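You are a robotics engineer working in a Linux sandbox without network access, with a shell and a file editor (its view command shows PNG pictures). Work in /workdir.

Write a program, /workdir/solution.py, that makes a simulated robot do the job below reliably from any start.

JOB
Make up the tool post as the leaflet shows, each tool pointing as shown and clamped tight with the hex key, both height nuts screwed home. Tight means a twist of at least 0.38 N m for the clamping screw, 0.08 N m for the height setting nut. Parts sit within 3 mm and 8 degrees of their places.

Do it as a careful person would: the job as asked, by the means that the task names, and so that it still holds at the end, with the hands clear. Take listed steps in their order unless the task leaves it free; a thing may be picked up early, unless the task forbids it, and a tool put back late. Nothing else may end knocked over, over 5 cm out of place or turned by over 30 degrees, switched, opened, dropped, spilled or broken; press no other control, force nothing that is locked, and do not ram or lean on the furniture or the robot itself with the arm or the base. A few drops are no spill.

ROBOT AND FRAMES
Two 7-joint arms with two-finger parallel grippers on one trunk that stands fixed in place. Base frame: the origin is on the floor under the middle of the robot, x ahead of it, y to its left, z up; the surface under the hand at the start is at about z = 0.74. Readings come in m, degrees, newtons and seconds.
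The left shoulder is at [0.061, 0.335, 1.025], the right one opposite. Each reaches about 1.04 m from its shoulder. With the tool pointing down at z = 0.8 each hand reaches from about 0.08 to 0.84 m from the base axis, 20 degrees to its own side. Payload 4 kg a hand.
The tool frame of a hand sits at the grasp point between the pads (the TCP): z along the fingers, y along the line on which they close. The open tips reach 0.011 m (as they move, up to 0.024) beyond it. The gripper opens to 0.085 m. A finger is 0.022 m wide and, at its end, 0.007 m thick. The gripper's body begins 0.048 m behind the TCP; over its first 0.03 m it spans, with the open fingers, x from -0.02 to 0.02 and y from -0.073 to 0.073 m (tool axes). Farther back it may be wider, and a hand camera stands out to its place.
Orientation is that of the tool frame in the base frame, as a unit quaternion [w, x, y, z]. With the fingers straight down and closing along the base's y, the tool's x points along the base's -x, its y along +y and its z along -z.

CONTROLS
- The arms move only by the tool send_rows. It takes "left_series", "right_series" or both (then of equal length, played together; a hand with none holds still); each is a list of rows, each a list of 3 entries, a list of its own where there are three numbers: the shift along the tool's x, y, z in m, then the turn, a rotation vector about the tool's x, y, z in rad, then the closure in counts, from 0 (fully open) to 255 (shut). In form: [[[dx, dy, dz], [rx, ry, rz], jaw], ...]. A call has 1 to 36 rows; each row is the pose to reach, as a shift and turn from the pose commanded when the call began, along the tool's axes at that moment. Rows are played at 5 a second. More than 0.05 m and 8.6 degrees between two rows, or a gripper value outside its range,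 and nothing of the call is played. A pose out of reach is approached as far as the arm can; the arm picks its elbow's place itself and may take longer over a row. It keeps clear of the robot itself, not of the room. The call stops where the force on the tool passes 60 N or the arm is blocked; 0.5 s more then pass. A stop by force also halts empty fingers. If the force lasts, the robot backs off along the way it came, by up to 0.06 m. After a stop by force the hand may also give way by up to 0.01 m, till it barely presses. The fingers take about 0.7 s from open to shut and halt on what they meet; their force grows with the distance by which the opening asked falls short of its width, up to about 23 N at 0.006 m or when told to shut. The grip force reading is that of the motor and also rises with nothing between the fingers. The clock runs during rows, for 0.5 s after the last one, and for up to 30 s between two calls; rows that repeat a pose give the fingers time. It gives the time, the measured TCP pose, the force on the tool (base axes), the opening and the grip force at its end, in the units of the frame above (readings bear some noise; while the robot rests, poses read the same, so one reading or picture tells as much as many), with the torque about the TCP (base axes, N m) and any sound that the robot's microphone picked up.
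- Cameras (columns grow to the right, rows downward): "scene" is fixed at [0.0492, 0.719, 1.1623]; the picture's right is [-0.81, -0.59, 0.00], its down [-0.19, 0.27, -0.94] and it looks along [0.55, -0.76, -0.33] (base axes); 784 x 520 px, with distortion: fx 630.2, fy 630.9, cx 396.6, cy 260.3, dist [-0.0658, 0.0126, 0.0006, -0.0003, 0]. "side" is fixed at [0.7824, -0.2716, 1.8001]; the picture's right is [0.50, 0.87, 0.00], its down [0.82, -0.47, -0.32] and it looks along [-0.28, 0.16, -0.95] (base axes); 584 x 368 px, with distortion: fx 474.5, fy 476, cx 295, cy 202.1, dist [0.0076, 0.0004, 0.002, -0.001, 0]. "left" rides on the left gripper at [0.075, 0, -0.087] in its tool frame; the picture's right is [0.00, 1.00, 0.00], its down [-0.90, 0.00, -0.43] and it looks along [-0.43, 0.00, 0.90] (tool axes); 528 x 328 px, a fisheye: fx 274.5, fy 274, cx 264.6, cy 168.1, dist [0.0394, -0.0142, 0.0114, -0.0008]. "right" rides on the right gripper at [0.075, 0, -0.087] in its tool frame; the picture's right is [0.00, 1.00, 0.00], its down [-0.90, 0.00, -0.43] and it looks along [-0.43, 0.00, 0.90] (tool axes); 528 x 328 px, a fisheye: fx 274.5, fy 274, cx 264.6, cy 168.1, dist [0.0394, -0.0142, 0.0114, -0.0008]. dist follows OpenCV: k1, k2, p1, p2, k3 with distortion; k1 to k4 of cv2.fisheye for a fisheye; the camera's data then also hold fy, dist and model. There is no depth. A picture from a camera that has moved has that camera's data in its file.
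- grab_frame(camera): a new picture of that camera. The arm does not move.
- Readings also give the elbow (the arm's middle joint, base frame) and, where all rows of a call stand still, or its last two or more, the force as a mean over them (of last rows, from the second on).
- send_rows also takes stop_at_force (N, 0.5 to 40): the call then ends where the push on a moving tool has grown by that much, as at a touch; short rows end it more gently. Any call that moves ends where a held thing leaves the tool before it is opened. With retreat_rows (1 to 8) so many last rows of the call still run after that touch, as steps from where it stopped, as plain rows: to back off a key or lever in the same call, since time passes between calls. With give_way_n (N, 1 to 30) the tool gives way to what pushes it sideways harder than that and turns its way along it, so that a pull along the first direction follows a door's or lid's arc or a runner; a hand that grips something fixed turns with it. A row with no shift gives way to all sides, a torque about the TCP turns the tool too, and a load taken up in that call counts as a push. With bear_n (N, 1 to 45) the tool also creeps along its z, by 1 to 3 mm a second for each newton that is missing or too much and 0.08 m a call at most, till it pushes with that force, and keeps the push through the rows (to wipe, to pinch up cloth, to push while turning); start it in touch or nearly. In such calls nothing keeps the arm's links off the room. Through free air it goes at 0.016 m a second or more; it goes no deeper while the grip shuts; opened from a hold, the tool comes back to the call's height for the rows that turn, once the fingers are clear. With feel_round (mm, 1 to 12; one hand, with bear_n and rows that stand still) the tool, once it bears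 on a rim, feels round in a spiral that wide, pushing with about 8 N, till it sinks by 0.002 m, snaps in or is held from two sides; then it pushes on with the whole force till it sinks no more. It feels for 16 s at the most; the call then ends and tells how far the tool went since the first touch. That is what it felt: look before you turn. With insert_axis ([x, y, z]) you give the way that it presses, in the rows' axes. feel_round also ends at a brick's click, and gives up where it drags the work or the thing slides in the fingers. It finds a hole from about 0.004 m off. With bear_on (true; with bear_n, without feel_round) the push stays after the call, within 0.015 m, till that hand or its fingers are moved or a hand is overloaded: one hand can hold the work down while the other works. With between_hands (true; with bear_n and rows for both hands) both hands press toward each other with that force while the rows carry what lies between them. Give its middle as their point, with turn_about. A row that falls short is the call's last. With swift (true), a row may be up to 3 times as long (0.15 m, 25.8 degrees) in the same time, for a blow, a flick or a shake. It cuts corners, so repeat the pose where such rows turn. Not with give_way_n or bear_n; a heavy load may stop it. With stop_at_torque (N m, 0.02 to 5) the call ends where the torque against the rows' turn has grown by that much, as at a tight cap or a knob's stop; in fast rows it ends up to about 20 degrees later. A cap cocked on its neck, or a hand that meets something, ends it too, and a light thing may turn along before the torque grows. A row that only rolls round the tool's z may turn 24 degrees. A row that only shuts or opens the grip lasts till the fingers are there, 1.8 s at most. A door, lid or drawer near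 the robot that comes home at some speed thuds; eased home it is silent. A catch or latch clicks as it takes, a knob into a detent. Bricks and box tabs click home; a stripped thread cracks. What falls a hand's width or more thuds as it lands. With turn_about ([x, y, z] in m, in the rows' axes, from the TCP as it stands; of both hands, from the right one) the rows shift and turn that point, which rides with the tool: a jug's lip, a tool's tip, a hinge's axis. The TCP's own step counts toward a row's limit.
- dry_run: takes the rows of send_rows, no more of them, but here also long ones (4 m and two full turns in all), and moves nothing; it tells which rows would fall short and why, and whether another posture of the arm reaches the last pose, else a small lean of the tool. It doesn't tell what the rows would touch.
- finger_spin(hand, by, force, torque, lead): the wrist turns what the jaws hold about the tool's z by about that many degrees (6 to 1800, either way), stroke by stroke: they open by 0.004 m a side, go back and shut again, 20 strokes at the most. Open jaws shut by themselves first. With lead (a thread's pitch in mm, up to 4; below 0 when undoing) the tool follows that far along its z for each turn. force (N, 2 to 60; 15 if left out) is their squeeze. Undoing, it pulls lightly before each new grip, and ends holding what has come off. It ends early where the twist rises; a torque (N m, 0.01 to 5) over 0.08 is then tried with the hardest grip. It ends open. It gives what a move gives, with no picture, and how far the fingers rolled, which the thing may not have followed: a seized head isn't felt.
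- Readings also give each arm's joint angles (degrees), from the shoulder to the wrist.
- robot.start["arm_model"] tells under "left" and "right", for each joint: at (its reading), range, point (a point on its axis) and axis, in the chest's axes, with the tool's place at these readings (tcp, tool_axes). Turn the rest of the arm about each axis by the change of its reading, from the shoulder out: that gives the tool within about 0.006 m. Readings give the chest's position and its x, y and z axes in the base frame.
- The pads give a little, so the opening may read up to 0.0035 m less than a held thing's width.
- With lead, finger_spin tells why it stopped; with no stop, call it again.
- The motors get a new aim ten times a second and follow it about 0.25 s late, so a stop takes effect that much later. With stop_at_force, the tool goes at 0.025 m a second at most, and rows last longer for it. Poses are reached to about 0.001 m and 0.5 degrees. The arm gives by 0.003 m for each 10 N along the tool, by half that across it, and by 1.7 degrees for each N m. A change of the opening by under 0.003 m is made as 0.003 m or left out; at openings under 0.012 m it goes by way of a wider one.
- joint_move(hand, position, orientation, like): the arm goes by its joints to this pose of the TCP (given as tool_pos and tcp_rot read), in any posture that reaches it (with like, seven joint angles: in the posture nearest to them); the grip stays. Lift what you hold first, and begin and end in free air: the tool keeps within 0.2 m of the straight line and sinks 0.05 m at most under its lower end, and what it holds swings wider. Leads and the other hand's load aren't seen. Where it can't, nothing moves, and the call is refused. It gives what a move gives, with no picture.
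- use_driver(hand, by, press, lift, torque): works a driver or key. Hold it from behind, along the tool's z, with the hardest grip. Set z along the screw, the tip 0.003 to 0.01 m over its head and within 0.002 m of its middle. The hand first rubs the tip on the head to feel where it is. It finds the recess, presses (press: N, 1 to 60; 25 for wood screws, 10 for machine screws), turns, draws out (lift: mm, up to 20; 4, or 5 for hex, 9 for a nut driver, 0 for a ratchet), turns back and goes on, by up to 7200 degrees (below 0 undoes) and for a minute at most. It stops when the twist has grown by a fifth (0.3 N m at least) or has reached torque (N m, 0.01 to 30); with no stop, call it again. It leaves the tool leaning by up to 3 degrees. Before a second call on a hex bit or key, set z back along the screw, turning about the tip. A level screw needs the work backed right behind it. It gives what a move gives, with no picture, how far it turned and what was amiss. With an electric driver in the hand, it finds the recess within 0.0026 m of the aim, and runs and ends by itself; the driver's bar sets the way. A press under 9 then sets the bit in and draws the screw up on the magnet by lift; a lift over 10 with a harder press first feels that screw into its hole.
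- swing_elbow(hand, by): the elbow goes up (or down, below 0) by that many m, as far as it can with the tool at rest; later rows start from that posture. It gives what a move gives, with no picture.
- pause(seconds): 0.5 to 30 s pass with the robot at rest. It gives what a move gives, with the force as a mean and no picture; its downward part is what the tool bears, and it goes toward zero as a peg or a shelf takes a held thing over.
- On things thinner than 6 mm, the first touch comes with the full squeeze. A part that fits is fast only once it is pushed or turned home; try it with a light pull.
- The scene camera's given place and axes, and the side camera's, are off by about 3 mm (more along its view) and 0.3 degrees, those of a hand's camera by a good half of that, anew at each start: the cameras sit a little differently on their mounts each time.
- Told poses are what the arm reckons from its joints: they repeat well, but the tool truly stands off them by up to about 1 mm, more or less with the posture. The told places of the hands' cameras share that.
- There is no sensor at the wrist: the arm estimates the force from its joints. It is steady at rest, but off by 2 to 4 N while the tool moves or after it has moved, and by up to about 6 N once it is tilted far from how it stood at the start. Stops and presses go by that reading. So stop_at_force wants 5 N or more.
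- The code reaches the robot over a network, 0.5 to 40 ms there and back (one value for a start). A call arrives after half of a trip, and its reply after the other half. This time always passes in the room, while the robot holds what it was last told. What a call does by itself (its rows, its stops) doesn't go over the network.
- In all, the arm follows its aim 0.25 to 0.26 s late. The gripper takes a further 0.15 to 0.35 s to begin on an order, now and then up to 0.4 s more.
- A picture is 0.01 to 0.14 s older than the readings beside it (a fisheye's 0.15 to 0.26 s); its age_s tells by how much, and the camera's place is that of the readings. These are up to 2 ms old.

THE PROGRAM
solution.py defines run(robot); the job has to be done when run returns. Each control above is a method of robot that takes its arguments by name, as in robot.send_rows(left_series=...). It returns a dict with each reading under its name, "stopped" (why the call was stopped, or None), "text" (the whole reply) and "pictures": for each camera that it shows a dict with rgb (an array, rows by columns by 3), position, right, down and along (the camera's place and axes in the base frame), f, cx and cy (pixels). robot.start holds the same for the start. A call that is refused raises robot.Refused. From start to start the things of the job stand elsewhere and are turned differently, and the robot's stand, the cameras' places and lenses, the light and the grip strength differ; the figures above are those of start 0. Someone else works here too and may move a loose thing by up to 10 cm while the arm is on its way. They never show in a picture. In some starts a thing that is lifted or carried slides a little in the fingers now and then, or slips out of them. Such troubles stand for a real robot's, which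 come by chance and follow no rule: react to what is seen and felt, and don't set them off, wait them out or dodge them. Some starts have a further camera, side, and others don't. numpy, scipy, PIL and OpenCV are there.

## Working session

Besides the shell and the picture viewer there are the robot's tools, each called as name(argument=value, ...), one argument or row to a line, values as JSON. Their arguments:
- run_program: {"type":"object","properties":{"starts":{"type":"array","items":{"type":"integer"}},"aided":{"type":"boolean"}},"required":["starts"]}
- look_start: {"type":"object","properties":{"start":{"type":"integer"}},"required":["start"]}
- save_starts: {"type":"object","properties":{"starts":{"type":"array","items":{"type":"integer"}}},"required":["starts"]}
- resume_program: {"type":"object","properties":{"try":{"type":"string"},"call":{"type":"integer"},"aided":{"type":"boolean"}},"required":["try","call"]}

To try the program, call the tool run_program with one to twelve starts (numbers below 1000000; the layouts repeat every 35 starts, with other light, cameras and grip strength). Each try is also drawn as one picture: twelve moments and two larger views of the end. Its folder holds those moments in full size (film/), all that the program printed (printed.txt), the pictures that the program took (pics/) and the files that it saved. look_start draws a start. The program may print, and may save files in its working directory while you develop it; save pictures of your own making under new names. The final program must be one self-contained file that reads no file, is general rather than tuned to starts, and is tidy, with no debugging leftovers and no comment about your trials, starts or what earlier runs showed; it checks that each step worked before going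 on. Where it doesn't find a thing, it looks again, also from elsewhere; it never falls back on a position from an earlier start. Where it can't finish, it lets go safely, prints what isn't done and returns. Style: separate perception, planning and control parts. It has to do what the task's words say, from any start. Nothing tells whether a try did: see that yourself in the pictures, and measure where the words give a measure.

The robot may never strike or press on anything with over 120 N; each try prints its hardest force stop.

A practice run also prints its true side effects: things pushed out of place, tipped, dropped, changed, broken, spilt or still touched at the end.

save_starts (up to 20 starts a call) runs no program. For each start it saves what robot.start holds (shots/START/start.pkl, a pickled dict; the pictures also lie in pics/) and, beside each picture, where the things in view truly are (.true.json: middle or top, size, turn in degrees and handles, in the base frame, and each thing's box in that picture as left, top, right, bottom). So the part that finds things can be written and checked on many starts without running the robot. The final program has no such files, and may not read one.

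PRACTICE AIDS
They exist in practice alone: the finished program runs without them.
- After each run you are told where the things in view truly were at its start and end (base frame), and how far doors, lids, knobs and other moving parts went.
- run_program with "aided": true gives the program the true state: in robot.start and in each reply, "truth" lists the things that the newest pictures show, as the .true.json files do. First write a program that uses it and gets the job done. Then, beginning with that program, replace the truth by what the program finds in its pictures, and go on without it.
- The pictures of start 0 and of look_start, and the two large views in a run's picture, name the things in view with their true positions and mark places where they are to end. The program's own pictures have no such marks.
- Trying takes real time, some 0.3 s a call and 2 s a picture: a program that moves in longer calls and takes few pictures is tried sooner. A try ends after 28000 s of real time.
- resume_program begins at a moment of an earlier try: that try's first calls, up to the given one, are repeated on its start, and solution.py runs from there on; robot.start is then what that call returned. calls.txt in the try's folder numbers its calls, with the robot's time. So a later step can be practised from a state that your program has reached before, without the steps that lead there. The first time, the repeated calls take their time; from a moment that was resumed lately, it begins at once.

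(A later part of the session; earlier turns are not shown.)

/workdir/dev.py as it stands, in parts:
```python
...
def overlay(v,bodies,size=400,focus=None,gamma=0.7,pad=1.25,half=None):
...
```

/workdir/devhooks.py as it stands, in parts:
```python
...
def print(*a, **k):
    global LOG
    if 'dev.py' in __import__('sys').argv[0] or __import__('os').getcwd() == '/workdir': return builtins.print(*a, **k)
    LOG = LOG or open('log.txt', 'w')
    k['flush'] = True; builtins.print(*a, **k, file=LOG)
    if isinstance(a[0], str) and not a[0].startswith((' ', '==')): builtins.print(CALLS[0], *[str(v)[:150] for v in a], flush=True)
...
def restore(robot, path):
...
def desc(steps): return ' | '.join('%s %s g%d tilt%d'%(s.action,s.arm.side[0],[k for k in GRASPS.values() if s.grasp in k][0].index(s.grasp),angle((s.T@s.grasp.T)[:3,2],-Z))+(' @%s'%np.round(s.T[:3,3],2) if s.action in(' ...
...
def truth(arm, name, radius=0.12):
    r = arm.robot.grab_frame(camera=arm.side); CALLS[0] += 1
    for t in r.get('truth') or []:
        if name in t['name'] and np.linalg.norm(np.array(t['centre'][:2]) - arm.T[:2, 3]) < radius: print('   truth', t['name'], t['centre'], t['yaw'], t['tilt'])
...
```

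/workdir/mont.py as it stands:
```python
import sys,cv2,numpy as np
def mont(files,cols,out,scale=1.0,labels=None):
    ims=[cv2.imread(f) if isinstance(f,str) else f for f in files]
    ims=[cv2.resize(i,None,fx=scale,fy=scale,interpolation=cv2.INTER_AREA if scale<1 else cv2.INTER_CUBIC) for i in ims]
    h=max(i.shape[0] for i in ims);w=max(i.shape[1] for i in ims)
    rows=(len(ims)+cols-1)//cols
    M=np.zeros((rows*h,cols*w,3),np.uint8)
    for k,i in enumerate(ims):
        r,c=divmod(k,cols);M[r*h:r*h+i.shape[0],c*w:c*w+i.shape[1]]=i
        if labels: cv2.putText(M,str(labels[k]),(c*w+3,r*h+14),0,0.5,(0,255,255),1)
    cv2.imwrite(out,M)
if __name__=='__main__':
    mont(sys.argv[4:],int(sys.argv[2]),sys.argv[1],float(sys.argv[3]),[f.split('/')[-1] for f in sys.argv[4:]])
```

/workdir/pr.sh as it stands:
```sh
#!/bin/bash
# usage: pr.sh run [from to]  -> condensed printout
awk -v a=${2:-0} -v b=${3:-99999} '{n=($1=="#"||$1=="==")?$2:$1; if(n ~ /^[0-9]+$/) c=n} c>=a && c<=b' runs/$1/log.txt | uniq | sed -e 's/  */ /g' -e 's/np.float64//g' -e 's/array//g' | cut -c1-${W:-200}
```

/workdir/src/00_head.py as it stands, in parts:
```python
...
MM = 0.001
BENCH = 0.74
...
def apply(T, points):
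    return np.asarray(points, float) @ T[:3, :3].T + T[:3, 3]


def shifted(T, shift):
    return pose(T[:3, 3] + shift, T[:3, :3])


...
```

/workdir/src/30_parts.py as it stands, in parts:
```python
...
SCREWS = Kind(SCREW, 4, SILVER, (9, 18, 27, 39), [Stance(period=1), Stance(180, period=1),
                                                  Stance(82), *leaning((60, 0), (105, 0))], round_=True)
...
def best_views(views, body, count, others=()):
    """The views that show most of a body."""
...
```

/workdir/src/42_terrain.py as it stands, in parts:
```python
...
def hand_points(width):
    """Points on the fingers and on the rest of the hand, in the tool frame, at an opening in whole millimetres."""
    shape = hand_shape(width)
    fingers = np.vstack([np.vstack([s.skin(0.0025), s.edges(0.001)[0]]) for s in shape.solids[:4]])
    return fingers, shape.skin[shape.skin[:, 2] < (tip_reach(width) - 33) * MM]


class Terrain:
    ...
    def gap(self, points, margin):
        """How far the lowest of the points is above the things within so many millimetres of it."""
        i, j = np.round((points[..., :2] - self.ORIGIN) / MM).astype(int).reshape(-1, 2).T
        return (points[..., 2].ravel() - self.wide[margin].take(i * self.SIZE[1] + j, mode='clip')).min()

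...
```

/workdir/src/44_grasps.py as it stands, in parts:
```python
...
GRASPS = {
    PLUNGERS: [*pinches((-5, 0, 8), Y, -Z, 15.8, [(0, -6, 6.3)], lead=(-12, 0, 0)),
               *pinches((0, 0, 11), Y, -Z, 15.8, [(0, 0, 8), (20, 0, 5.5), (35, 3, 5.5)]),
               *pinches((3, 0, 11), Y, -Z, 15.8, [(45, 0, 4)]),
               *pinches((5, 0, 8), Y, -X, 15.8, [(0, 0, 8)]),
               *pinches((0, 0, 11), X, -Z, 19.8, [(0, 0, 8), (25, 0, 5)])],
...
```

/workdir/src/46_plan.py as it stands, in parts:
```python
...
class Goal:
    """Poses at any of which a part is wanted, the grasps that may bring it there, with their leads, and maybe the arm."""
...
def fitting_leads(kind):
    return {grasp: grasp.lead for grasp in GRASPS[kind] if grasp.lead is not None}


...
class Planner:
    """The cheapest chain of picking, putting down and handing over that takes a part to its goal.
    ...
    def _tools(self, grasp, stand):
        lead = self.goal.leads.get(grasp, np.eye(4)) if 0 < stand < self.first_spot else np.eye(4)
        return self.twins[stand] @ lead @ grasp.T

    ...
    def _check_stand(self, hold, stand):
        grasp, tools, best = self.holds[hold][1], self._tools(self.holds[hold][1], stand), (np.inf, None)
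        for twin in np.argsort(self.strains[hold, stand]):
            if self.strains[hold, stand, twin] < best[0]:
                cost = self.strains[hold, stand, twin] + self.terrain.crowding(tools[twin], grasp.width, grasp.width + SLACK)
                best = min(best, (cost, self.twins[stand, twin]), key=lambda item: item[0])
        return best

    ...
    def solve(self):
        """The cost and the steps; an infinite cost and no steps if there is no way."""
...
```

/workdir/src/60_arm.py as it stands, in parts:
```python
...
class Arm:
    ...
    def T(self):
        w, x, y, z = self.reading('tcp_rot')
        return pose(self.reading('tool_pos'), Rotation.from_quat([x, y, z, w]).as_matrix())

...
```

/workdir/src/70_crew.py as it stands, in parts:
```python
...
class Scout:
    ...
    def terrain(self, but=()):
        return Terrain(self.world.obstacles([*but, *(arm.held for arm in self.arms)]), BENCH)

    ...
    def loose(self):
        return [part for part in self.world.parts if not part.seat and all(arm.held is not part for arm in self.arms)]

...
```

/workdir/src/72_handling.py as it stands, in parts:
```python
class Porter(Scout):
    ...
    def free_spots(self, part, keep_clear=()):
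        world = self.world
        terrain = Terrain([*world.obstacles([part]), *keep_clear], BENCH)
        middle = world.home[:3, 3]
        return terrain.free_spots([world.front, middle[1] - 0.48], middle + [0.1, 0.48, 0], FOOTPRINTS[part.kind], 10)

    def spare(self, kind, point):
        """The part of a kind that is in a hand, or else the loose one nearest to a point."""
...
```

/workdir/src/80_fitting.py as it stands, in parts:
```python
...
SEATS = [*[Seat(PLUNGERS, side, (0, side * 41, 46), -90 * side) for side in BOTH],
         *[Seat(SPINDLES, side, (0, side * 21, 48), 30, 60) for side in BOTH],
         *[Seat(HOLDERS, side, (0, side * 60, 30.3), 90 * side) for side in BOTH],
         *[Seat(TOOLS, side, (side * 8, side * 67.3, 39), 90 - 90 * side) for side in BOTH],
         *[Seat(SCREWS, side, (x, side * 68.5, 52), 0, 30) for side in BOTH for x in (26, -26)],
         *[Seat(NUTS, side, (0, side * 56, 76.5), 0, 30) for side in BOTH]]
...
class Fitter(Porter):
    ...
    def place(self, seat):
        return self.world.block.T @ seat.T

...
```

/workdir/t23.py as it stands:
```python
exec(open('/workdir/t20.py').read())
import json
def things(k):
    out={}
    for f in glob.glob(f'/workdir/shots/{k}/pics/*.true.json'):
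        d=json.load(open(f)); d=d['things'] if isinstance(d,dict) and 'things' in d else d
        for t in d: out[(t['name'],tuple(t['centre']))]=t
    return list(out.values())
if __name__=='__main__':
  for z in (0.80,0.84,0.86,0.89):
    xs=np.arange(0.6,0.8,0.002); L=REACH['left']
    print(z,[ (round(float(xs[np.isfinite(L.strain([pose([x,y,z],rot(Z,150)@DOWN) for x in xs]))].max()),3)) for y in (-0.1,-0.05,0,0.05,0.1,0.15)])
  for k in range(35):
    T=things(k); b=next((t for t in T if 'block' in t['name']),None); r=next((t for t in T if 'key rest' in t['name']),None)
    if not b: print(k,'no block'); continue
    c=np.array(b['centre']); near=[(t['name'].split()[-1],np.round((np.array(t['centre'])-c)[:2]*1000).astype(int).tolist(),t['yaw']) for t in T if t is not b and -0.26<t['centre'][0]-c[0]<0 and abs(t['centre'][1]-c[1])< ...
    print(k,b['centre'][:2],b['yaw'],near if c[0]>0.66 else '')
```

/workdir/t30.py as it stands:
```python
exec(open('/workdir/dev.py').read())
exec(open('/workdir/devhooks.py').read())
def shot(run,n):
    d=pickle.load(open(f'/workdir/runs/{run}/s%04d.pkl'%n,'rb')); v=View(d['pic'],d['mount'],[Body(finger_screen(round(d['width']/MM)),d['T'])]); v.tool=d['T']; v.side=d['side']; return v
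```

```bash
cd /workdir; python3 mont.py v/a.png 4 0.8 runs/039_start2/o0359* runs/039_start2/o0385* runs/039_start2/o0411* runs/039_start2/o0414* runs/039_start11/o0356* runs/039_start11/o0382* runs/039_start11/o0445* runs/039_start11/o0475* runs/039_start11/o0509* runs/039_start11/o0512* runs/039_start11/o0531* runs/039_start11/o0535*; cat t31.py t32.py
```

```text
exec(open('/workdir/t30.py').read())
job=restore(None,'035_start0/c0596')
seat=SCREW_SEATS[3]
part=job.spare(SCREWS, job.place(seat)[:3,3])
print(part.T)
P=Planner(job.arms, job.terrain([part]), part, Goal([shifted(job.world.block.T@T,.0085*Z) for T in seat.poses],fitting_leads(SCREWS)), job.free_spots(part))
print(P.solve())
for h,(arm,g) in enumerate(P.holds):
    if arm.side=='right':
        k=P.strains[h,0].argmin(); T=P._tools(g,0)[k]; f,hd=(apply(T,p) for p in hand_points(round(g.width/MM))); f2,hd2=(apply(T,p) for p in hand_points(round(g.width/MM)+7))
        print(h,g.point*1e3,P.strains[h,0,k],P._check_stand(h,0)[0],np.array([P.terrain.gap(f,1),P.terrain.gap(hd,3),P.terrain.gap(f2,1),P.terrain.gap(hd2,3)])*1e3)
vs=[shot('035_start0',int(f[-8:-4])) for f in sorted(glob.glob('runs/035_start0/s05[4-9]*.pkl'))]
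vs=best_views(vs,part,3)
mont([overlay(v,[part]+job.world.fixtures,half=40) for v in vs],3,'v/a.png')
exec(open('/workdir/t30.py').read())
job=restore(None,'037_start0/c0783')
w=job.world
w.parts=[p for p in w.parts if p.kind is not KEYS]
vs=[shot('037_start0',int(f[-8:-4])) for f in sorted(glob.glob('runs/037_start0/s0[78]*.pkl')) if int(f[-8:-4])>783]
p=np.array([0.48,-0.055,0.76])
job.look_over(vs,p-0.13,p+0.13)
part=w.parts[-1]; print(part.T, apply(part.T,[[0,0,0],[0,0,.0917],[.0327,0,.0917]]))
mont([overlay(v,[part]+job.world.fixtures) for v in best_views(vs,part,3)],3,'v/a.png')
P=Planner(job.arms, job.terrain([part]), part, Goal(job.key_poses(SCREW_SEATS[2],0.005),fitting_leads(KEYS),job.arms[1]), job.free_spots(part))
print(P.solve())
for h,(arm,g) in enumerate(P.holds):
    if np.isfinite(P.strains[h,0,0]):
        k=P.strains[h,0].argmin(); T=P._tools(g,0)[k]; f,hd=(apply(T,p) for p in hand_points(round(g.width/MM))); f2,hd2=(apply(T,p) for p in hand_points(round(g.width/MM)+7))
        print(arm.side,h%len(GRASPS[KEYS]),g.point*1e3,round(P.strains[h,0,k],2),P._check_stand(h,0)[0],np.array([P.terrain.gap(f,1),P.terrain.gap(hd,3),P.terrain.gap(f2,1),P.terrain.gap(hd2,3)])*1e3, meeting(arm,g,job.other(arm),GRASPS[KEYS][0],BENCH)[0])
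```

View /workdir/v/a.png

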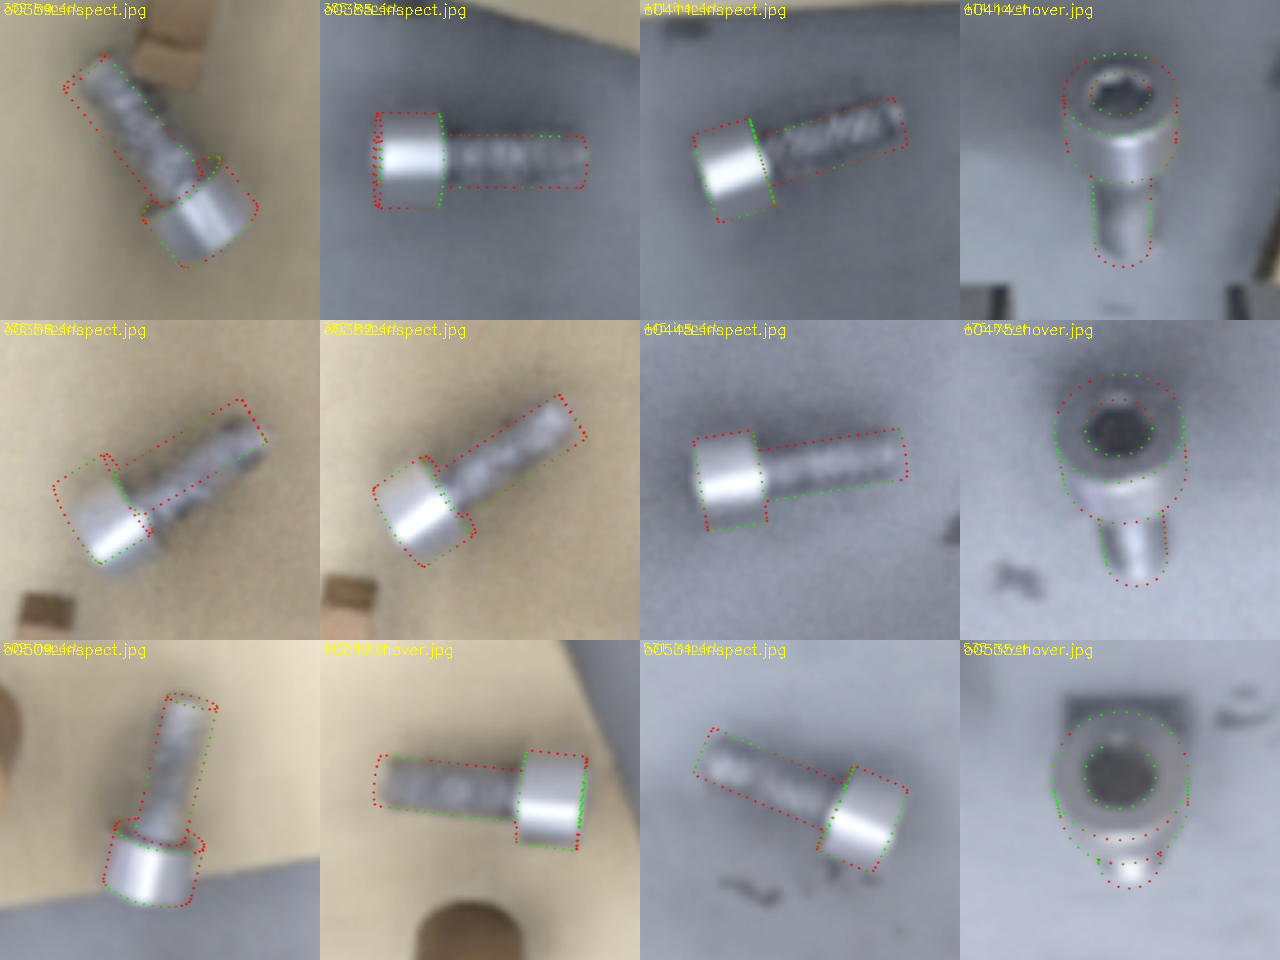

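```bash
cd /workdir; cat > t34.py <<'E'
exec(open('/workdir/t30.py').read())
def topmap(job, focus=None, half=0.12, name=None):
    t=job.terrain(); c=np.round((focus[:2]-t.ORIGIN)/MM).astype(int); h=int(half/MM)
    top=t.top[c[0]-h:c[0]+h,c[1]-h:c[1]+h][::-1,::-1]
    im=cv2.applyColorMap((np.sqrt(((top-BENCH)/0.09).clip(0,1))*255).astype(np.uint8),cv2.COLORMAP_VIRIDIS)
    return cv2.resize(im,(400,400),interpolation=cv2.INTER_NEAREST)
def why(job,part,goal):
    P=Planner(job.arms, job.terrain([part]), part, goal, job.free_spots(part))
    c,s=P.solve(); print(c,desc(s))
    for h,(arm,g) in enumerate(P.holds):
        if np.isfinite(P.strains[h,0].min()):
            k=P.strains[h,0].argmin(); T=P._tools(g,0)[k]; f,hd=(apply(T,p) for p in hand_points(round(g.width/MM))); f2,hd2=(apply(T,p) for p in hand_points(round(g.width/MM)+7))
            print(arm.side,h%len(GRASPS[part.kind]),g.point*1e3,round(P.strains[h,0,k],2),P._check_stand(h,0)[0],np.round(np.array([P.terrain.gap(f,1),P.terrain.gap(hd,3),P.terrain.gap(f2,1),P.terrain.gap(hd2,3)])*1e3,1))
def allshots(run,lo=0,hi=99999): return [shot(run,int(f[-8:-4])) for f in sorted(glob.glob(f'runs/{run}/s*.pkl')) if lo<=int(f[-8:-4])<=hi]
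E
cat > t35.py <<'E'
exec(open('/workdir/t34.py').read())
ims=[]
for run,c,k in (('039_start2',439,1),('039_start3',473,2),('039_start11',560,3)):
    job=restore(None,f'{run}/c%04d'%c)
    seat=[s for s in SEATS if 'fit '+s.name==job.step][0]
    part=job.spare(SCREWS, job.place(seat)[:3,3]+seat.side*.2*Y)
    print(run,job.step,part.middle,part.T[:3,2],part.match)
    print([ (np.round(p.middle,3).tolist()) for p in job.loose() if p.kind is SCREWS])
    print([t['centre'] for t in truth(int(run.split('start')[1])) if 'screw' in t['name']])
    why(job,part,Goal([shifted(job.world.block.T@T,.0085*Z) for T in seat.poses],fitting_leads(SCREWS)))
    vs=best_views(allshots(run,0,130),part,2)
    ims+=[topmap(job,part.middle)]+[overlay(v,[part]+job.world.fixtures,half=60) for v in vs]
mont(ims,3,'v/a.png')
E
python3 t35.py
```

```text
039_start2 fit the near left screw [ 0.58 -0.22  0.76] [-0.  0.  1.] 0.6972923694721324
[[0.581, -0.219, 0.764], [0.599, -0.283, 0.754]]Traceback (most recent call last):
  File "/workdir/t35.py", line 9, in <module>
    print([t['centre'] for t in truth(int(run.split('start')[1])) if 'screw' in t['name']])
                                ~~~~~^^^^^^^^^^^^^^^^^^^^^^^^^^^^
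TypeError: truth() missing 1 required positional argument: 'name'
```

View /workdir/v/a.png

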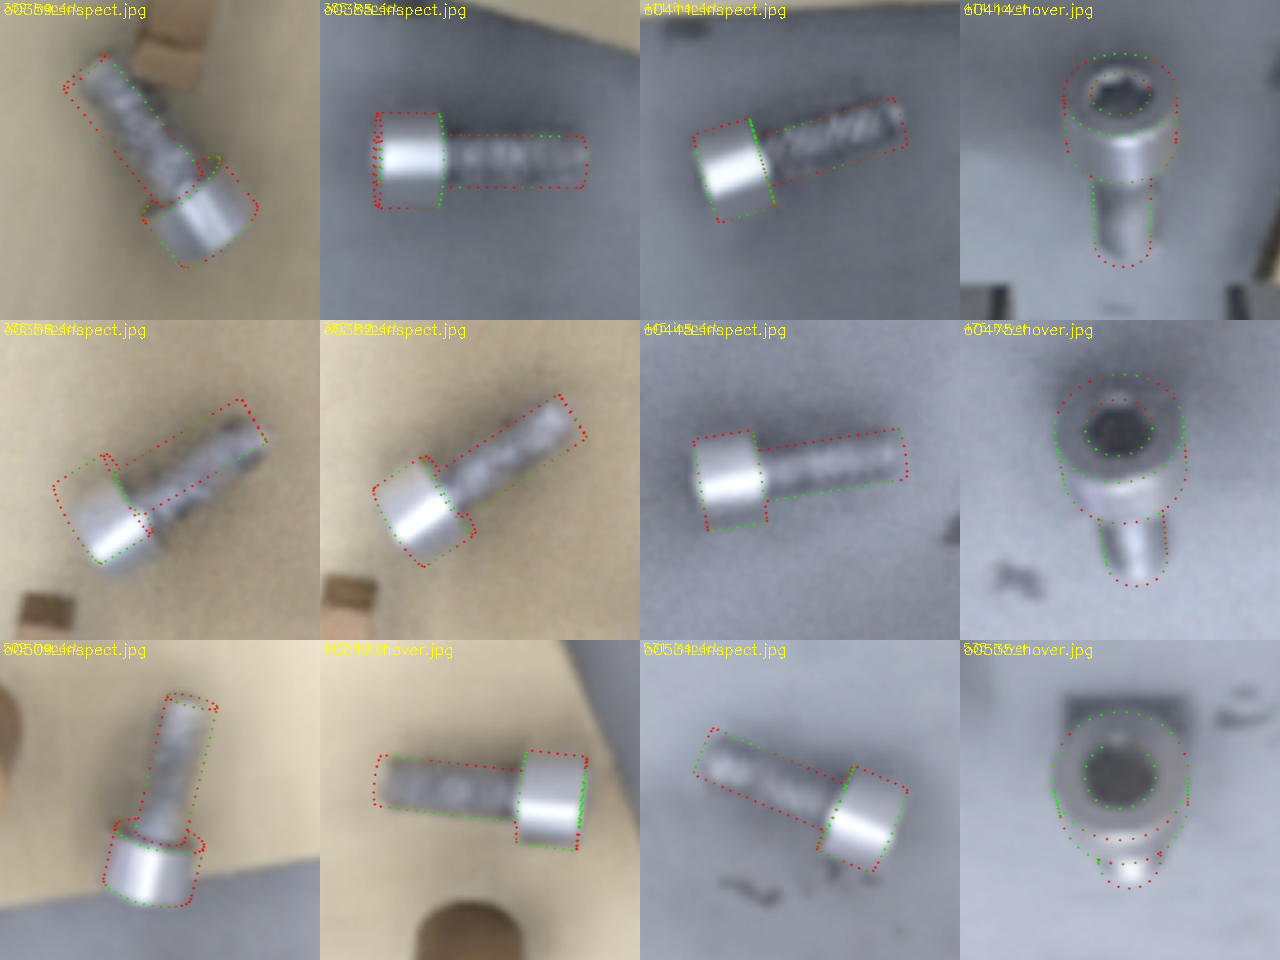

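```bash
cd /workdir; sed -i 's/^exec(open(.\/workdir\/devhooks.py.).read())/true_things=truth\n&/' t30.py; sed -i 's/in truth(int/in true_things(int/' t35.py; python3 t35.py
```

```text
039_start2 fit the near left screw [ 0.58 -0.22  0.76] [-0.  0.  1.] 0.6972923694721324
[[0.581, -0.219, 0.764], [0.599, -0.283, 0.754]]
[[0.58, -0.22, 0.765], [0.599, -0.284, 0.754], [0.634, 0.299, 0.754], [0.583, 0.369, 0.745]]
inf 
left 2 [ 0.  0. 24.] 0.01 inf [-5.3 15.8 12.3 16.1]
left 3 [ 0.  0. 24.] 0.01 inf [-5.3 11.7 12.3 12.2]
left 4 [ 0.  0. 24.] 0.01 inf [-10.2   1.3  10.7   5. ]
left 5 [ 0.  0. 24.] 0.01 inf [-10.2 -24.1  10.7 -24.1]
left 6 [ 0.  0. 24.] 0.1 inf [-10.1 -13.5  11.9 -13.5]
left 7 [ 0.  0. 24.] 0.0 inf [-10.1 -18.4  12.  -18.4]
left 8 [ 0.  0. 24.] 0.19 inf [ -6.4 -67.7  15.6 -67.7]
left 9 [ 0.  0. 24.] 0.0 inf [ -6.4 -47.4  15.6 -47.4]
right 0 [ 0.  0. 26.] 0.0 1.3127924985154213e-14 [ 1.2 37.3 23.4 37.4]
right 1 [ 0.  0. 26.] 0.0 1.3127924985154213e-14 [ 1.2 37.2 23.4 37.4]
right 2 [ 0.  0. 24.] 0.16 inf [-5.2 24.3 12.4 24.6]
right 3 [ 0.  0. 24.] 0.0 inf [-4.6 19.9 12.5 20.2]
right 4 [ 0.  0. 24.] 0.27 inf [-8.6  7.3 10.8  7.7]
right 5 [ 0.  0. 24.] 0.0 inf [-8.6  7.  10.8  7.4]
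right 6 [ 0.  0. 24.] 0.31 inf [-10.1   1.5  12.    3.8]
right 7 [ 0.  0. 24.] 0.0 inf [-10.1 -17.   12.  -17. ]
right 8 [ 0.  0. 24.] 0.5 inf [ -6.4 -13.3  15.6 -13.2]
right 9 [ 0.  0. 24.] 0.01 inf [ -6.4 -55.3  15.6 -55.3]
039_start3 fit the near left screw [ 0.6  -0.13  0.75] [-0.86 -0.49  0.16] 0.5589246889318069
[[0.564, -0.209, 0.754], [0.601, -0.126, 0.754]]
[[0.6, -0.125, 0.754], [0.563, -0.208, 0.754], [0.58, 0.33, 0.765], [0.632, 0.439, 0.745]]
inf 
left 0 [ 0.  0. 26.] 0.46 inf [-33.4 -71.6 -33.3 -71.6]
left 1 [ 0.  0. 26.] 0.46 inf [-33.4 -71.6 -33.3 -71.6]
left 2 [ 0.  0. 24.] 0.0 inf [-27.6   2.1 -27.5   2.2]
left 3 [ 0.  0. 24.] 0.0 inf [-27.6   2.1 -27.5   2.2]
left 4 [ 0.  0. 24.] 0.0 inf [-27.6   7.5 -27.4   7.6]
left 5 [ 0.  0. 24.] 0.0 inf [-27.6   7.5 -27.4   7.6]
left 6 [ 0.  0. 24.] 0.08 inf [-27.5   8.1 -27.4   8.3]
left 7 [ 0.  0. 24.] 0.08 inf [-27.5   5.7 -27.4   6.2]
left 8 [ 0.  0. 24.] 0.53 inf [-27.7   6.5 -27.5   6.5]
left 9 [ 0.  0. 24.] 0.53 inf [-27.7   6.5 -27.5   6.7]
left 14 [ 0.  0. 14.] 0.68 inf [-27.6   8.2 -26.9   9.1]
left 15 [ 0.  0. 14.] 0.17 inf [-28.1 -19.  -25.5 -18. ]
right 0 [ 0.  0. 26.] 1.62 inf [-33.4 -71.6 -33.3 -71.6]
right 1 [ 0.  0. 26.] 1.62 inf [-33.4 -71.6 -33.3 -71.6]
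right 2 [ 0.  0. 24.] 0.66 inf [-27.6   2.1 -27.5   2.2]
right 3 [ 0.  0. 24.] 1.31 inf [-23.7 -12.1 -21.8 -12.4]
right 4 [ 0.  0. 24.] 1.08 inf [-23.6  -6.  -21.7  -6.5]
right 5 [ 0.  0. 24.] 1.08 inf [-23.6  -6.6 -21.7  -7. ]
right 6 [ 0.  0. 24.] 1.09 inf [-22.7  -2.3 -21.6  -2.8]
right 7 [ 0.  0. 24.] 0.53 inf [-27.5   5.7 -27.4   6.2]
right 8 [ 0.  0. 24.] 1.37 inf [-23.5   7.6 -22.    3.5]
right 9 [ 0.  0. 24.] 0.0 inf [-27.7   6.5 -27.5   6.7]
right 14 [ 0.  0. 14.] 0.04 inf [-27.6   8.2 -26.9   9.1]
right 15 [ 0.  0. 14.] 0.04 inf [-27.6   8.4 -26.9   9.1]
039_start11 fit the near right screw [ 0.59 -0.2   0.75] [ 0.97 -0.16  0.2 ] 0.5006355612365194
[[0.593, -0.196, 0.752]]
[[0.593, -0.194, 0.754], [0.606, -0.283, 0.754], [0.621, 0.26, 0.754], [0.582, 0.438, 0.745]]
inf 
left 8 [ 0.  0. 24.] 0.98 inf [-6.3 -6.  -7.9 -5.6]
left 12 [0. 0. 8.] 0.2 inf [-23.1  -1.1 -25.2  -9.4]
left 13 [0. 0. 8.] 0.07 inf [-23.3  -0.6 -25.2  -1.6]
left 14 [ 0.  0. 14.] 0.17 inf [-25.6 -10.1 -25.4  -9.8]
left 15 [ 0.  0. 14.] 0.17 inf [-25.4 -10.1 -25.4  -9.8]
right 4 [ 0.  0. 24.] 0.1 inf [ 0.5 29.2 -7.8 29.4]
right 5 [ 0.  0. 24.] 0.91 inf [ 0.5 29.2 -7.8 29.4]
right 6 [ 0.  0. 24.] 0.0 inf [  0.7  17.1 -11.5  17.3]
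right 7 [ 0.  0. 24.] 0.77 inf [  0.7  17.1 -11.5  17.3]
right 8 [ 0.  0. 24.] 0.01 inf [-0.2  3.4 -0.1  3.6]
right 9 [ 0.  0. 24.] 0.58 inf [-0.2  3.4 -0.1  3.6]
right 12 [0. 0. 8.] 1.11 inf [-31.6 -25.3 -34.3 -27.7]
right 13 [0. 0. 8.] 0.78 inf [-23.3  -0.6 -25.2  -1.6]
right 14 [ 0.  0. 14.] 0.16 inf [-1.7  4.6 -1.3  5. ]
right 15 [ 0.  0. 14.] 0.17 inf [-1.7  4.3 -1.3  5. ]
```

View /workdir/v/a.png

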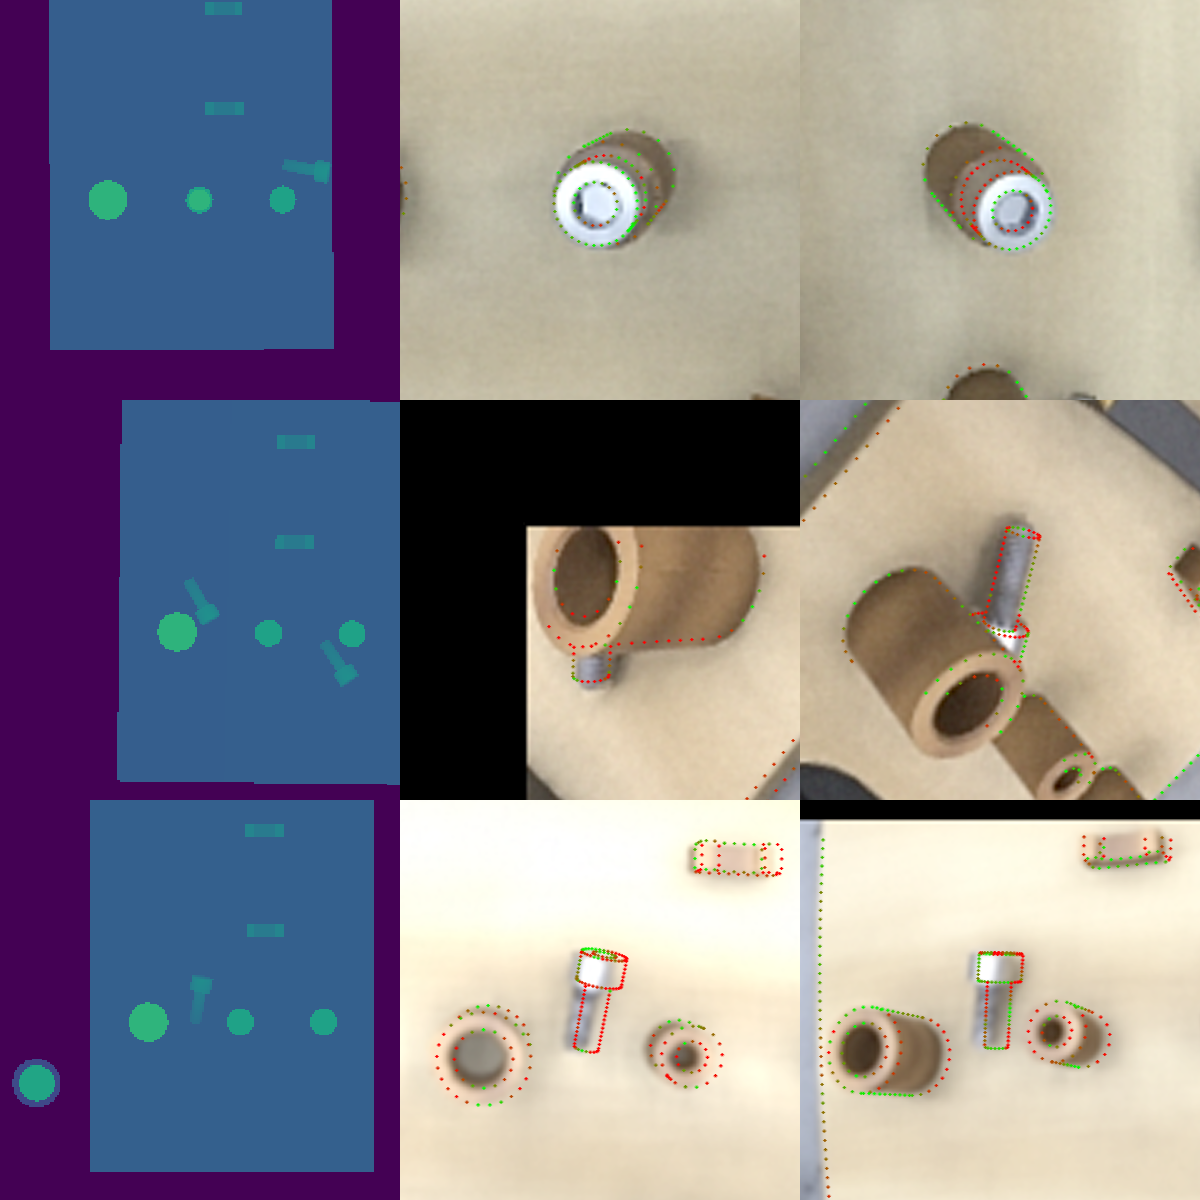

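```bash
cd /workdir; ls runs | head -150 | tr '\n' ' '; du -sh runs; df -h /workdir | tail -1; ls -la *.pkl; cat ev.sh; cat data.py | head -50; cat t24.py | head -40
```

```text
003_start0 004_start0 005_start0 006_start0 007_start21 007_start7 008_start1 008_start13 008_start18 008_start19 008_start2 008_start32 008_start34 009_start1 009_start2 010_start0 011_start0 012_start0 013_start0 014_start0 015_start0 016_start0 017_start0 018_start0 019_start0 020_start0 021_start0 022_start0 023_start0 024_start0 025_start0 026_start0 027_start0 028_start0 029_start0 030_start0 030_start22 031_start22 032_start0 033_start0 034_start0 035_start0 036_start0 037_start0 038_start0 039_start1 039_start10 039_start11 039_start12 039_start2 039_start3 039_start4 039_start5 039_start6 039_start7 039_start8 039_start9 1.8G	runs
/dev/vda        252G  3.4G   78G   5% /
-rw-r--r-- 1 agent agent  278 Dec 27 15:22 mountL0.pkl
-rw-r--r-- 1 agent agent 6037 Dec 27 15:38 mounts.pkl
export OMP_NUM_THREADS=1 OPENBLAS_NUM_THREADS=1
(python3 t9.py 19 7 1 2 13 > v/o1.txt 2>&1 & python3 t9.py 18 21 32 34 > v/o2.txt 2>&1; wait); cat v/o1.txt v/o2.txt
exec(open('/workdir/shapefit.py').read())
SETS={21:'007_start21',7:'007_start7',1:'008_start1',2:'008_start2',13:'008_start13',18:'008_start18',19:'008_start19',32:'008_start32',34:'008_start34'}
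def load(i):
    out=[]
    for f in sorted(glob.glob(f'/workdir/runs/{SETS[i]}/s0*.pkl')):
        d=pickle.load(open(f,'rb')); v=View(d['pic'],np.eye(4),[Body(finger_screen(round(d['width']/MM)),d['T'])])
        v.side,v.name,v.tool,v.width=d['side'],d['name'],d['T'],d['width']; out.append(v)
    return out
def start(i): return pickle.load(open(f'/workdir/runs/{SETS[i]}/start.pkl','rb'))
__name__='x'
exec(open('/workdir/t23.py').read())
for k in range(35):
    T=things(k); S=pickle.load(open(f'/workdir/shots/{k}/start.pkl','rb'))
    c=spot_block([View(p) for p in S['pictures'].values()],BENCH)+0.012*X
    bs=[t['centre'][:2] for t in T if 'board' in t['name']]
    near=[(t['name'].split()[-1],np.round((np.array(t['centre'])-c)[:2]*1000).astype(int).tolist(),t['yaw']) for t in T if -0.26<t['centre'][0]-c[0]<0 and abs(t['centre'][1]-c[1])<0.15]
    print(k,np.round(c[:2],3),bs,near if c[0]>0.675 else '')
```

```bash
cd /workdir; ./pr.sh 039_start6 100 420 | head -120; echo; ./pr.sh 039_start10 | head -20; echo;  ./pr.sh 039_start3 255 345
```

```text
 116 shoved [17.9 0.1 -0.1] [-14.86 -2.98 8.25] -20.0 
 136 shoved [19.1 -2.2 1.5] [-15.42 3.91 8.15] -20.0 
draw the block within reach: the block did not come within reach
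== 152 draw the block within reach 1 t 260.2 wall 1022 cpu 183
== 152 fit the left plunger 0 t 260.2 wall 1022 cpu 183
 152 plan plunger 8.24 pick l g4 tilt19 | put l g4 tilt20 @[ 0.5 -0.14 0.74] | pick l g1 tilt0 | place l g1 tilt0
 161 inspect plunger [-0.1 -0.75 0.71] 0.74 TRUE [-0.9 -0.19 0.14] yaw 170.0 -10 tilt 0 0.1 
 161 plan plunger 8.24 pick l g4 tilt20 | put l g4 tilt20 @[ 0.5 -0.14 0.74] | pick l g1 tilt0 | place l g1 tilt0
 165 hover [ 0.27 0.44 -0.07] 0.78 TRUE [-1.17 -0.62 0.21] yaw 170.0 170 tilt 0 0.0 
 167 took 16.1 15.8 39.6 
 169 gauge [ 0.25 -2.05 0.1 ] [-0.21 0.01 0.5 ] 0.9 TRUE [-1.42 -1.61 0.22] yaw 170.0 170 tilt 0 0.1 
 169 plan plunger 8.08 put l g4 tilt20 @[ 0.5 -0.14 0.74] | pick l g1 tilt0 | place l g1 tilt0
 173 slid? 0.62 0.76 
 173 gauge [-5.63 1.82 3.18] [ 0.34 -20.19 -1.03] 0.76 TRUE [-2.45 -3.15 5.94] yaw 61.0 61 tilt 0 20.3 
 177 plan plunger 3.08 pick l g1 tilt0 | place l g1 tilt0
 185 inspect plunger [-1.18 -0.97 -0.02] 0.33 TRUE [-2.82 -4.03 0.07] yaw 59.0 61 tilt 0 0.0 
fit the left plunger: a plunger is not where it should be
== 185 fit the left plunger 1 t 327.2 wall 1072 cpu 188
 206 gone screw [519.95 -70.99 754.21] 
 206 found [('plunger', ([ 490.13, -145.24, 746.6 ]), (0.79))] {'screw': 1} 
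 206 plan plunger 8.7 pick r g14 tilt26 | put r g14 tilt25 @[0.49 0.26 0.74] | pick l g1 tilt0 | place l g1 tilt0
 213 inspect plunger [-0.7 -0.24 0.61] 0.69 TRUE [ 0.68 -0.91 0.13] yaw 136.0 136 tilt 0 0.0 
 213 plan plunger 8.67 pick r g14 tilt25 | put r g14 tilt25 @[0.49 0.26 0.74] | pick l g1 tilt0 | place l g1 tilt0
 217 hover [ 0.03 -0.33 -0.08] 0.7 TRUE [ 0.67 -0.6 0.21] yaw 136.0 -44 tilt 0 0.0 
 219 took 19.9 19.8 40.0 
 221 gauge [-0.05 -0.89 0.08] [-0.13 0.49 0.28] 0.73 TRUE [ 0.82 -0.61 0.4 ] yaw 136.0 -44 tilt 0 0.5 
 221 plan plunger 8.33 put r g14 tilt25 @[0.49 0.26 0.74] | pick l g1 tilt0 | place l g1 tilt0
 225 gauge [-0.93 0.71 0.02] [ 0.1 0.44 -0.43] 0.67 TRUE [ 0.07 -0.01 1.4 ] yaw 90.0 -89 tilt 1 0.3 
 229 plan plunger 3.33 pick l g1 tilt0 | place l g1 tilt0
 239 inspect plunger [ 1.76 0.45 -0. ] 0.06 TRUE [-6.76 88.55 0.05] yaw 89.0 -94 tilt 0 0.0 
fit the left plunger: a plunger is not where it should be
== 239 fit the left plunger 2 t 438.0 wall 1164 cpu 204
 258 found [('plunger', ([490.26, 346.13, 746.86]), (0.8))] {'screw': 1} 
 258 plan plunger 8.21 pick l g5 tilt19 | put l g5 tilt20 @[0.72 0.19 0.75] | pick l g1 tilt0 | place l g1 tilt0
 265 inspect plunger [-0.19 -1.01 1.01] 0.7 TRUE [-1.07 -1.12 0.12] yaw 89.0 89 tilt 0 0.0 
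 265 plan plunger 3.39 pick l g1 tilt0 | place l g1 tilt0
 269 hover [-0.36 -0.65 -0.01] 0.86 TRUE [-0.76 -0.5 0.15] yaw 89.0 -90 tilt 0 0.1 
 271 took 16.1 15.8 39.2 
 273 gauge [-0.31 0.71 0.26] [-0.08 -1.3 0.98] 0.77 TRUE [-1.65 -1.31 0.72] yaw 89.0 -91 tilt 0 1.4 
 273 plan plunger 3.07 place l g1 tilt0
 277 block [ 0.89 -0.61 0. ] 0.73 
 277 gauge [ 0.51 -0.23 -0.18] [-0.01 1.08 -0.12] 0.75 TRUE [-0.95 -0.51 1.23] yaw 90.0 -90 tilt 1 1.2 
 279 insert [-0.66 53.29 46.33] 0.29 
 284 flush 0.22 [-3.1 2.8 3.3] 
 289 block [-0.8 1.33 -0. ] 0.8 
 289 examine [ 0.05 0.15 -0.15] 0.88 TRUE [-0.54 -1.33 -0.17] yaw 89.0 -91 tilt 0 0.4 
 289 warmth 0.99 
== 289 fit the right plunger 0 t 517.7 wall 1232 cpu 212
 289 plan plunger 8.04 pick l g13 tilt0 | put l g13 tilt0 @[0.57 0.09 0.74] | pick r g1 tilt0 | place r g1 tilt0
 296 inspect plunger [1.62 0.42 1.26] 0.64 TRUE [-0.75 -1.18 0.13] yaw 59.0 59 tilt 0 0.0 
 296 plan plunger 3.11 pick r g0 tilt0 | place r g0 tilt0
 302 hover [-1.34 -0.05 -0.05] 0.79 TRUE [ 0.52 -1.06 0.17] yaw 59.0 -121 tilt 0 0.1 
 304 took 16.1 15.8 39.1 
 306 gauge [-0.27 0.17 0.21] [ 0.01 0.59 -0.36] 0.65 TRUE [ 0.81 -0.44 -0.42] yaw 59.0 -120 tilt 0 0.5 
 306 plan plunger 3.01 place r g0 tilt0
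 310 block [-0.05 -0.71 0. ] 0.74 
 310 slid? 0.57 0.74 
 310 gauge [-3.06 0.91 0.87] [ 0.02 -4.19 0.17] 0.74 TRUE [-0.01 -2.82 2.15] yaw -92.0 89 tilt 1 4.5 
 312 insert [ -0.02 -53.83 45.25] 0.83 
 317 flush 0.86 [-2.8 -4.7 1.6] 
 322 block [ 0.41 -0.27 0. ] 0.81 
 322 examine [-0.07 0.25 0.27] 0.66 TRUE [-13.41 -56.44 -43.58] yaw -59.0 89 tilt 90 0.2 
 322 warmth -0.1 
fit the right plunger: a plunger is not where it should be
== 322 fit the right plunger 1 t 579.4 wall 1280 cpu 216
 340 found [('plunger', ([ 660.49, -116.59, 749.25]), (0.75))] {'screw': 1} 
 340 plan plunger inf 
fit the right plunger: there is no way to take hold of the plunger
== 340 fit the right plunger 2 t 607.6 wall 1311 cpu 224
 340 plan plunger inf 
fit the right plunger: there is no way to take hold of the plunger
== 340 fit the right plunger 3 t 607.6 wall 1311 cpu 224
 393 found [('screw', ([ 592.55, -364.64, 745.11]), (0.46))] {} 
 393 plan plunger inf 
fit the right plunger: there is no way to take hold of the plunger
== 393 take the left hand away 0 t 694.9 wall 1392 cpu 242
== 393 take the right hand away 0 t 694.9 wall 1392 cpu 242
Not done: fit the right plunger, fit the left spindle, fit the right spindle, fit the left holder, fit the right holder, fit the left tool, fit the right tool, fit the far left screw, fit the near lef
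== 403 take the left hand away 0 t 731.5 wall 1409 cpu 243
== 403 take the right hand away 0 t 731.5 wall 1409 cpu 243
VERDICT ['left spindle [-47.9 173.3 -37.1] turn 0 tilt 0', 'right spindle [-47.9 215.3 -37.1] turn 0 tilt 0', 'left holder [-118.1 149.3 -20.8] turn 67 tilt 0', 'right holder [ 9.4 -98.9 -20.8] turn 1

== 0 find the things 0 t 0.0 wall 0 cpu 2
 # 27 37.7 send_rows ['left hand out of reach, approached as far as the arm can: row 16 (row 16: joint 1 at its end (1 is at the shoulder); short by 0.021 m and 4.0 degrees)'] [ 1.5 -1.1 0.8]
 # 28 38.6 send_rows ['left hand out of reach, approached as far as the arm can: row 1 (row 1: joint 1 at its end (1 is at the shoulder); short by 0.019 m and 4.0 degrees)'] [-0.1 -1.1 -0.8]
find the things: the hand did not get to its place
== 28 find the things 1 t 38.6 wall 33 cpu 5
 # 53 66.8 send_rows ['left hand out of reach, approached as far as the arm can: row 16 (row 16: joint 1 at its end (1 is at the shoulder); short by 0.022 m and 4.0 degrees)'] [ 0.2 -1. -0.6]
 # 54 67.5 send_rows ['left hand out of reach, approached as far as the arm can: row 1 (row 1: joint 1 at its end (1 is at the shoulder); short by 0.02 m and 4.0 degrees)'] [ 0.8 -1.6 -0.6]
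find the things: the hand did not get to its place
== 54 find the things 2 t 67.5 wall 61 cpu 8
 # 79 95.8 send_rows ['left hand out of reach, approached as far as the arm can: row 16 (row 16: joint 1 at its end (1 is at the shoulder); short by 0.023 m and 5.0 degrees)'] [ 0.3 -1.2 -0.2]
 # 80 96.5 send_rows ['left hand out of reach, approached as far as the arm can: row 1 (row 1: joint 1 at its end (1 is at the shoulder); short by 0.02 m and 5.0 degrees)'] [ 1.5 -1.7 -0.6]
find the things: the hand did not get to its place
== 80 find the things 3 t 96.5 wall 91 cpu 11
 # 105 141.8 send_rows ['left hand out of reach, approached as far as the arm can: row 16 (row 16: joint 1 at its end (1 is at the shoulder); short by 0.018 m and 4.0 degrees)'] [-0.1 -1.6 -1. ]
 # 106 143.7 send_rows ['left hand out of reach, approached as far as the arm can: row 1 (row 1: joint 1 at its end (1 is at the shoulder); short by 0.018 m and 3.0 degrees)'] [-0.3 -0.6 0.1]
find the things: the hand did not get to its place
== 106 take the left hand away 0 t 143.7 wall 631 cpu 49
== 108 take the right hand away 0 t 149.3 wall 634 cpu 49
Not done: find the things, draw the block within reach, fit the left plunger, fit the right plunger, fit the left spindle, fit the right spindle, fit the left holder, fit the right holder, fit the lef

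 256 hover [0.28 0.54 0.72] 0.75 TRUE [-1.22 -0.37 -0.36] yaw 75.0 169 tilt 90 88.3 
 258 took 13.1 11.9 39.4 
 260 gauge [-0.48 0.05 0.02] [ 0.17 -0.1 0.12] 0.75 TRUE [-1.01 -0.48 -0.55] yaw -50.0 169 tilt 90 88.1 
 260 plan tool 9.91 pass r g5 tilt25 @[ 0.5 -0. 0.96] | place r g5 tilt0
 268 gauge [-0.49 -0.98 2.08] [-0.23 0.04 -0.93] 0.77 TRUE [-0.79 1.31 0.07] yaw 94.0 2 tilt 27 25.6 
 272 took 12.0 11.8 [-0.7 0.4 0.6] [ 0. -1. 1.] 
 275 gauge [-0.21 0.69 -0.06] [ 0.08 0.57 -0.37] 0.76 TRUE [ 0.36 1.03 -0.24] yaw 94.0 2 tilt 27 25.9 
 275 plan tool 3.48 place r g5 tilt0
fit the left tool: there is no free way for the hand
== 278 fit the left tool 1 t 529.7 wall 1196 cpu 178
 278 plan tool 3.48 place r g5 tilt0
fit the left tool: there is no free way for the hand
== 278 fit the left tool 2 t 529.7 wall 1196 cpu 179
 278 plan tool 3.48 place r g5 tilt0
fit the left tool: there is no free way for the hand
== 278 fit the left tool 3 t 529.7 wall 1197 cpu 180
 278 plan tool 0.01 place r g5 tilt0
 281 gauge [ 0.41 -0.22 -0.29] [-0.02 0.38 0.28] 0.72 TRUE [-0.48 0.66 -0.64] yaw 90.0 0 tilt 1 0.1 
 338 found [('screw', ([ 600.55, -126.1 , 754.43]), (0.56))] {'screw': 1} 
 338 plan tool 7.57 pick r g0 tilt0 | put r g0 tilt0 @[0.53 0.17 0.74] | pick l g5 tilt0 | place l g5 tilt0
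 345 inspect tool [-0.39 -0.04 -0.15] 0.8 TRUE [-1.48 2.14 -0.54] yaw -170.0 100 tilt 0 0.0 
 345 plan tool 7.56 pick r g0 tilt0 | put r g0 tilt0 @[0.53 0.17 0.74] | pick l g5 tilt0 | place l g5 tilt0
```

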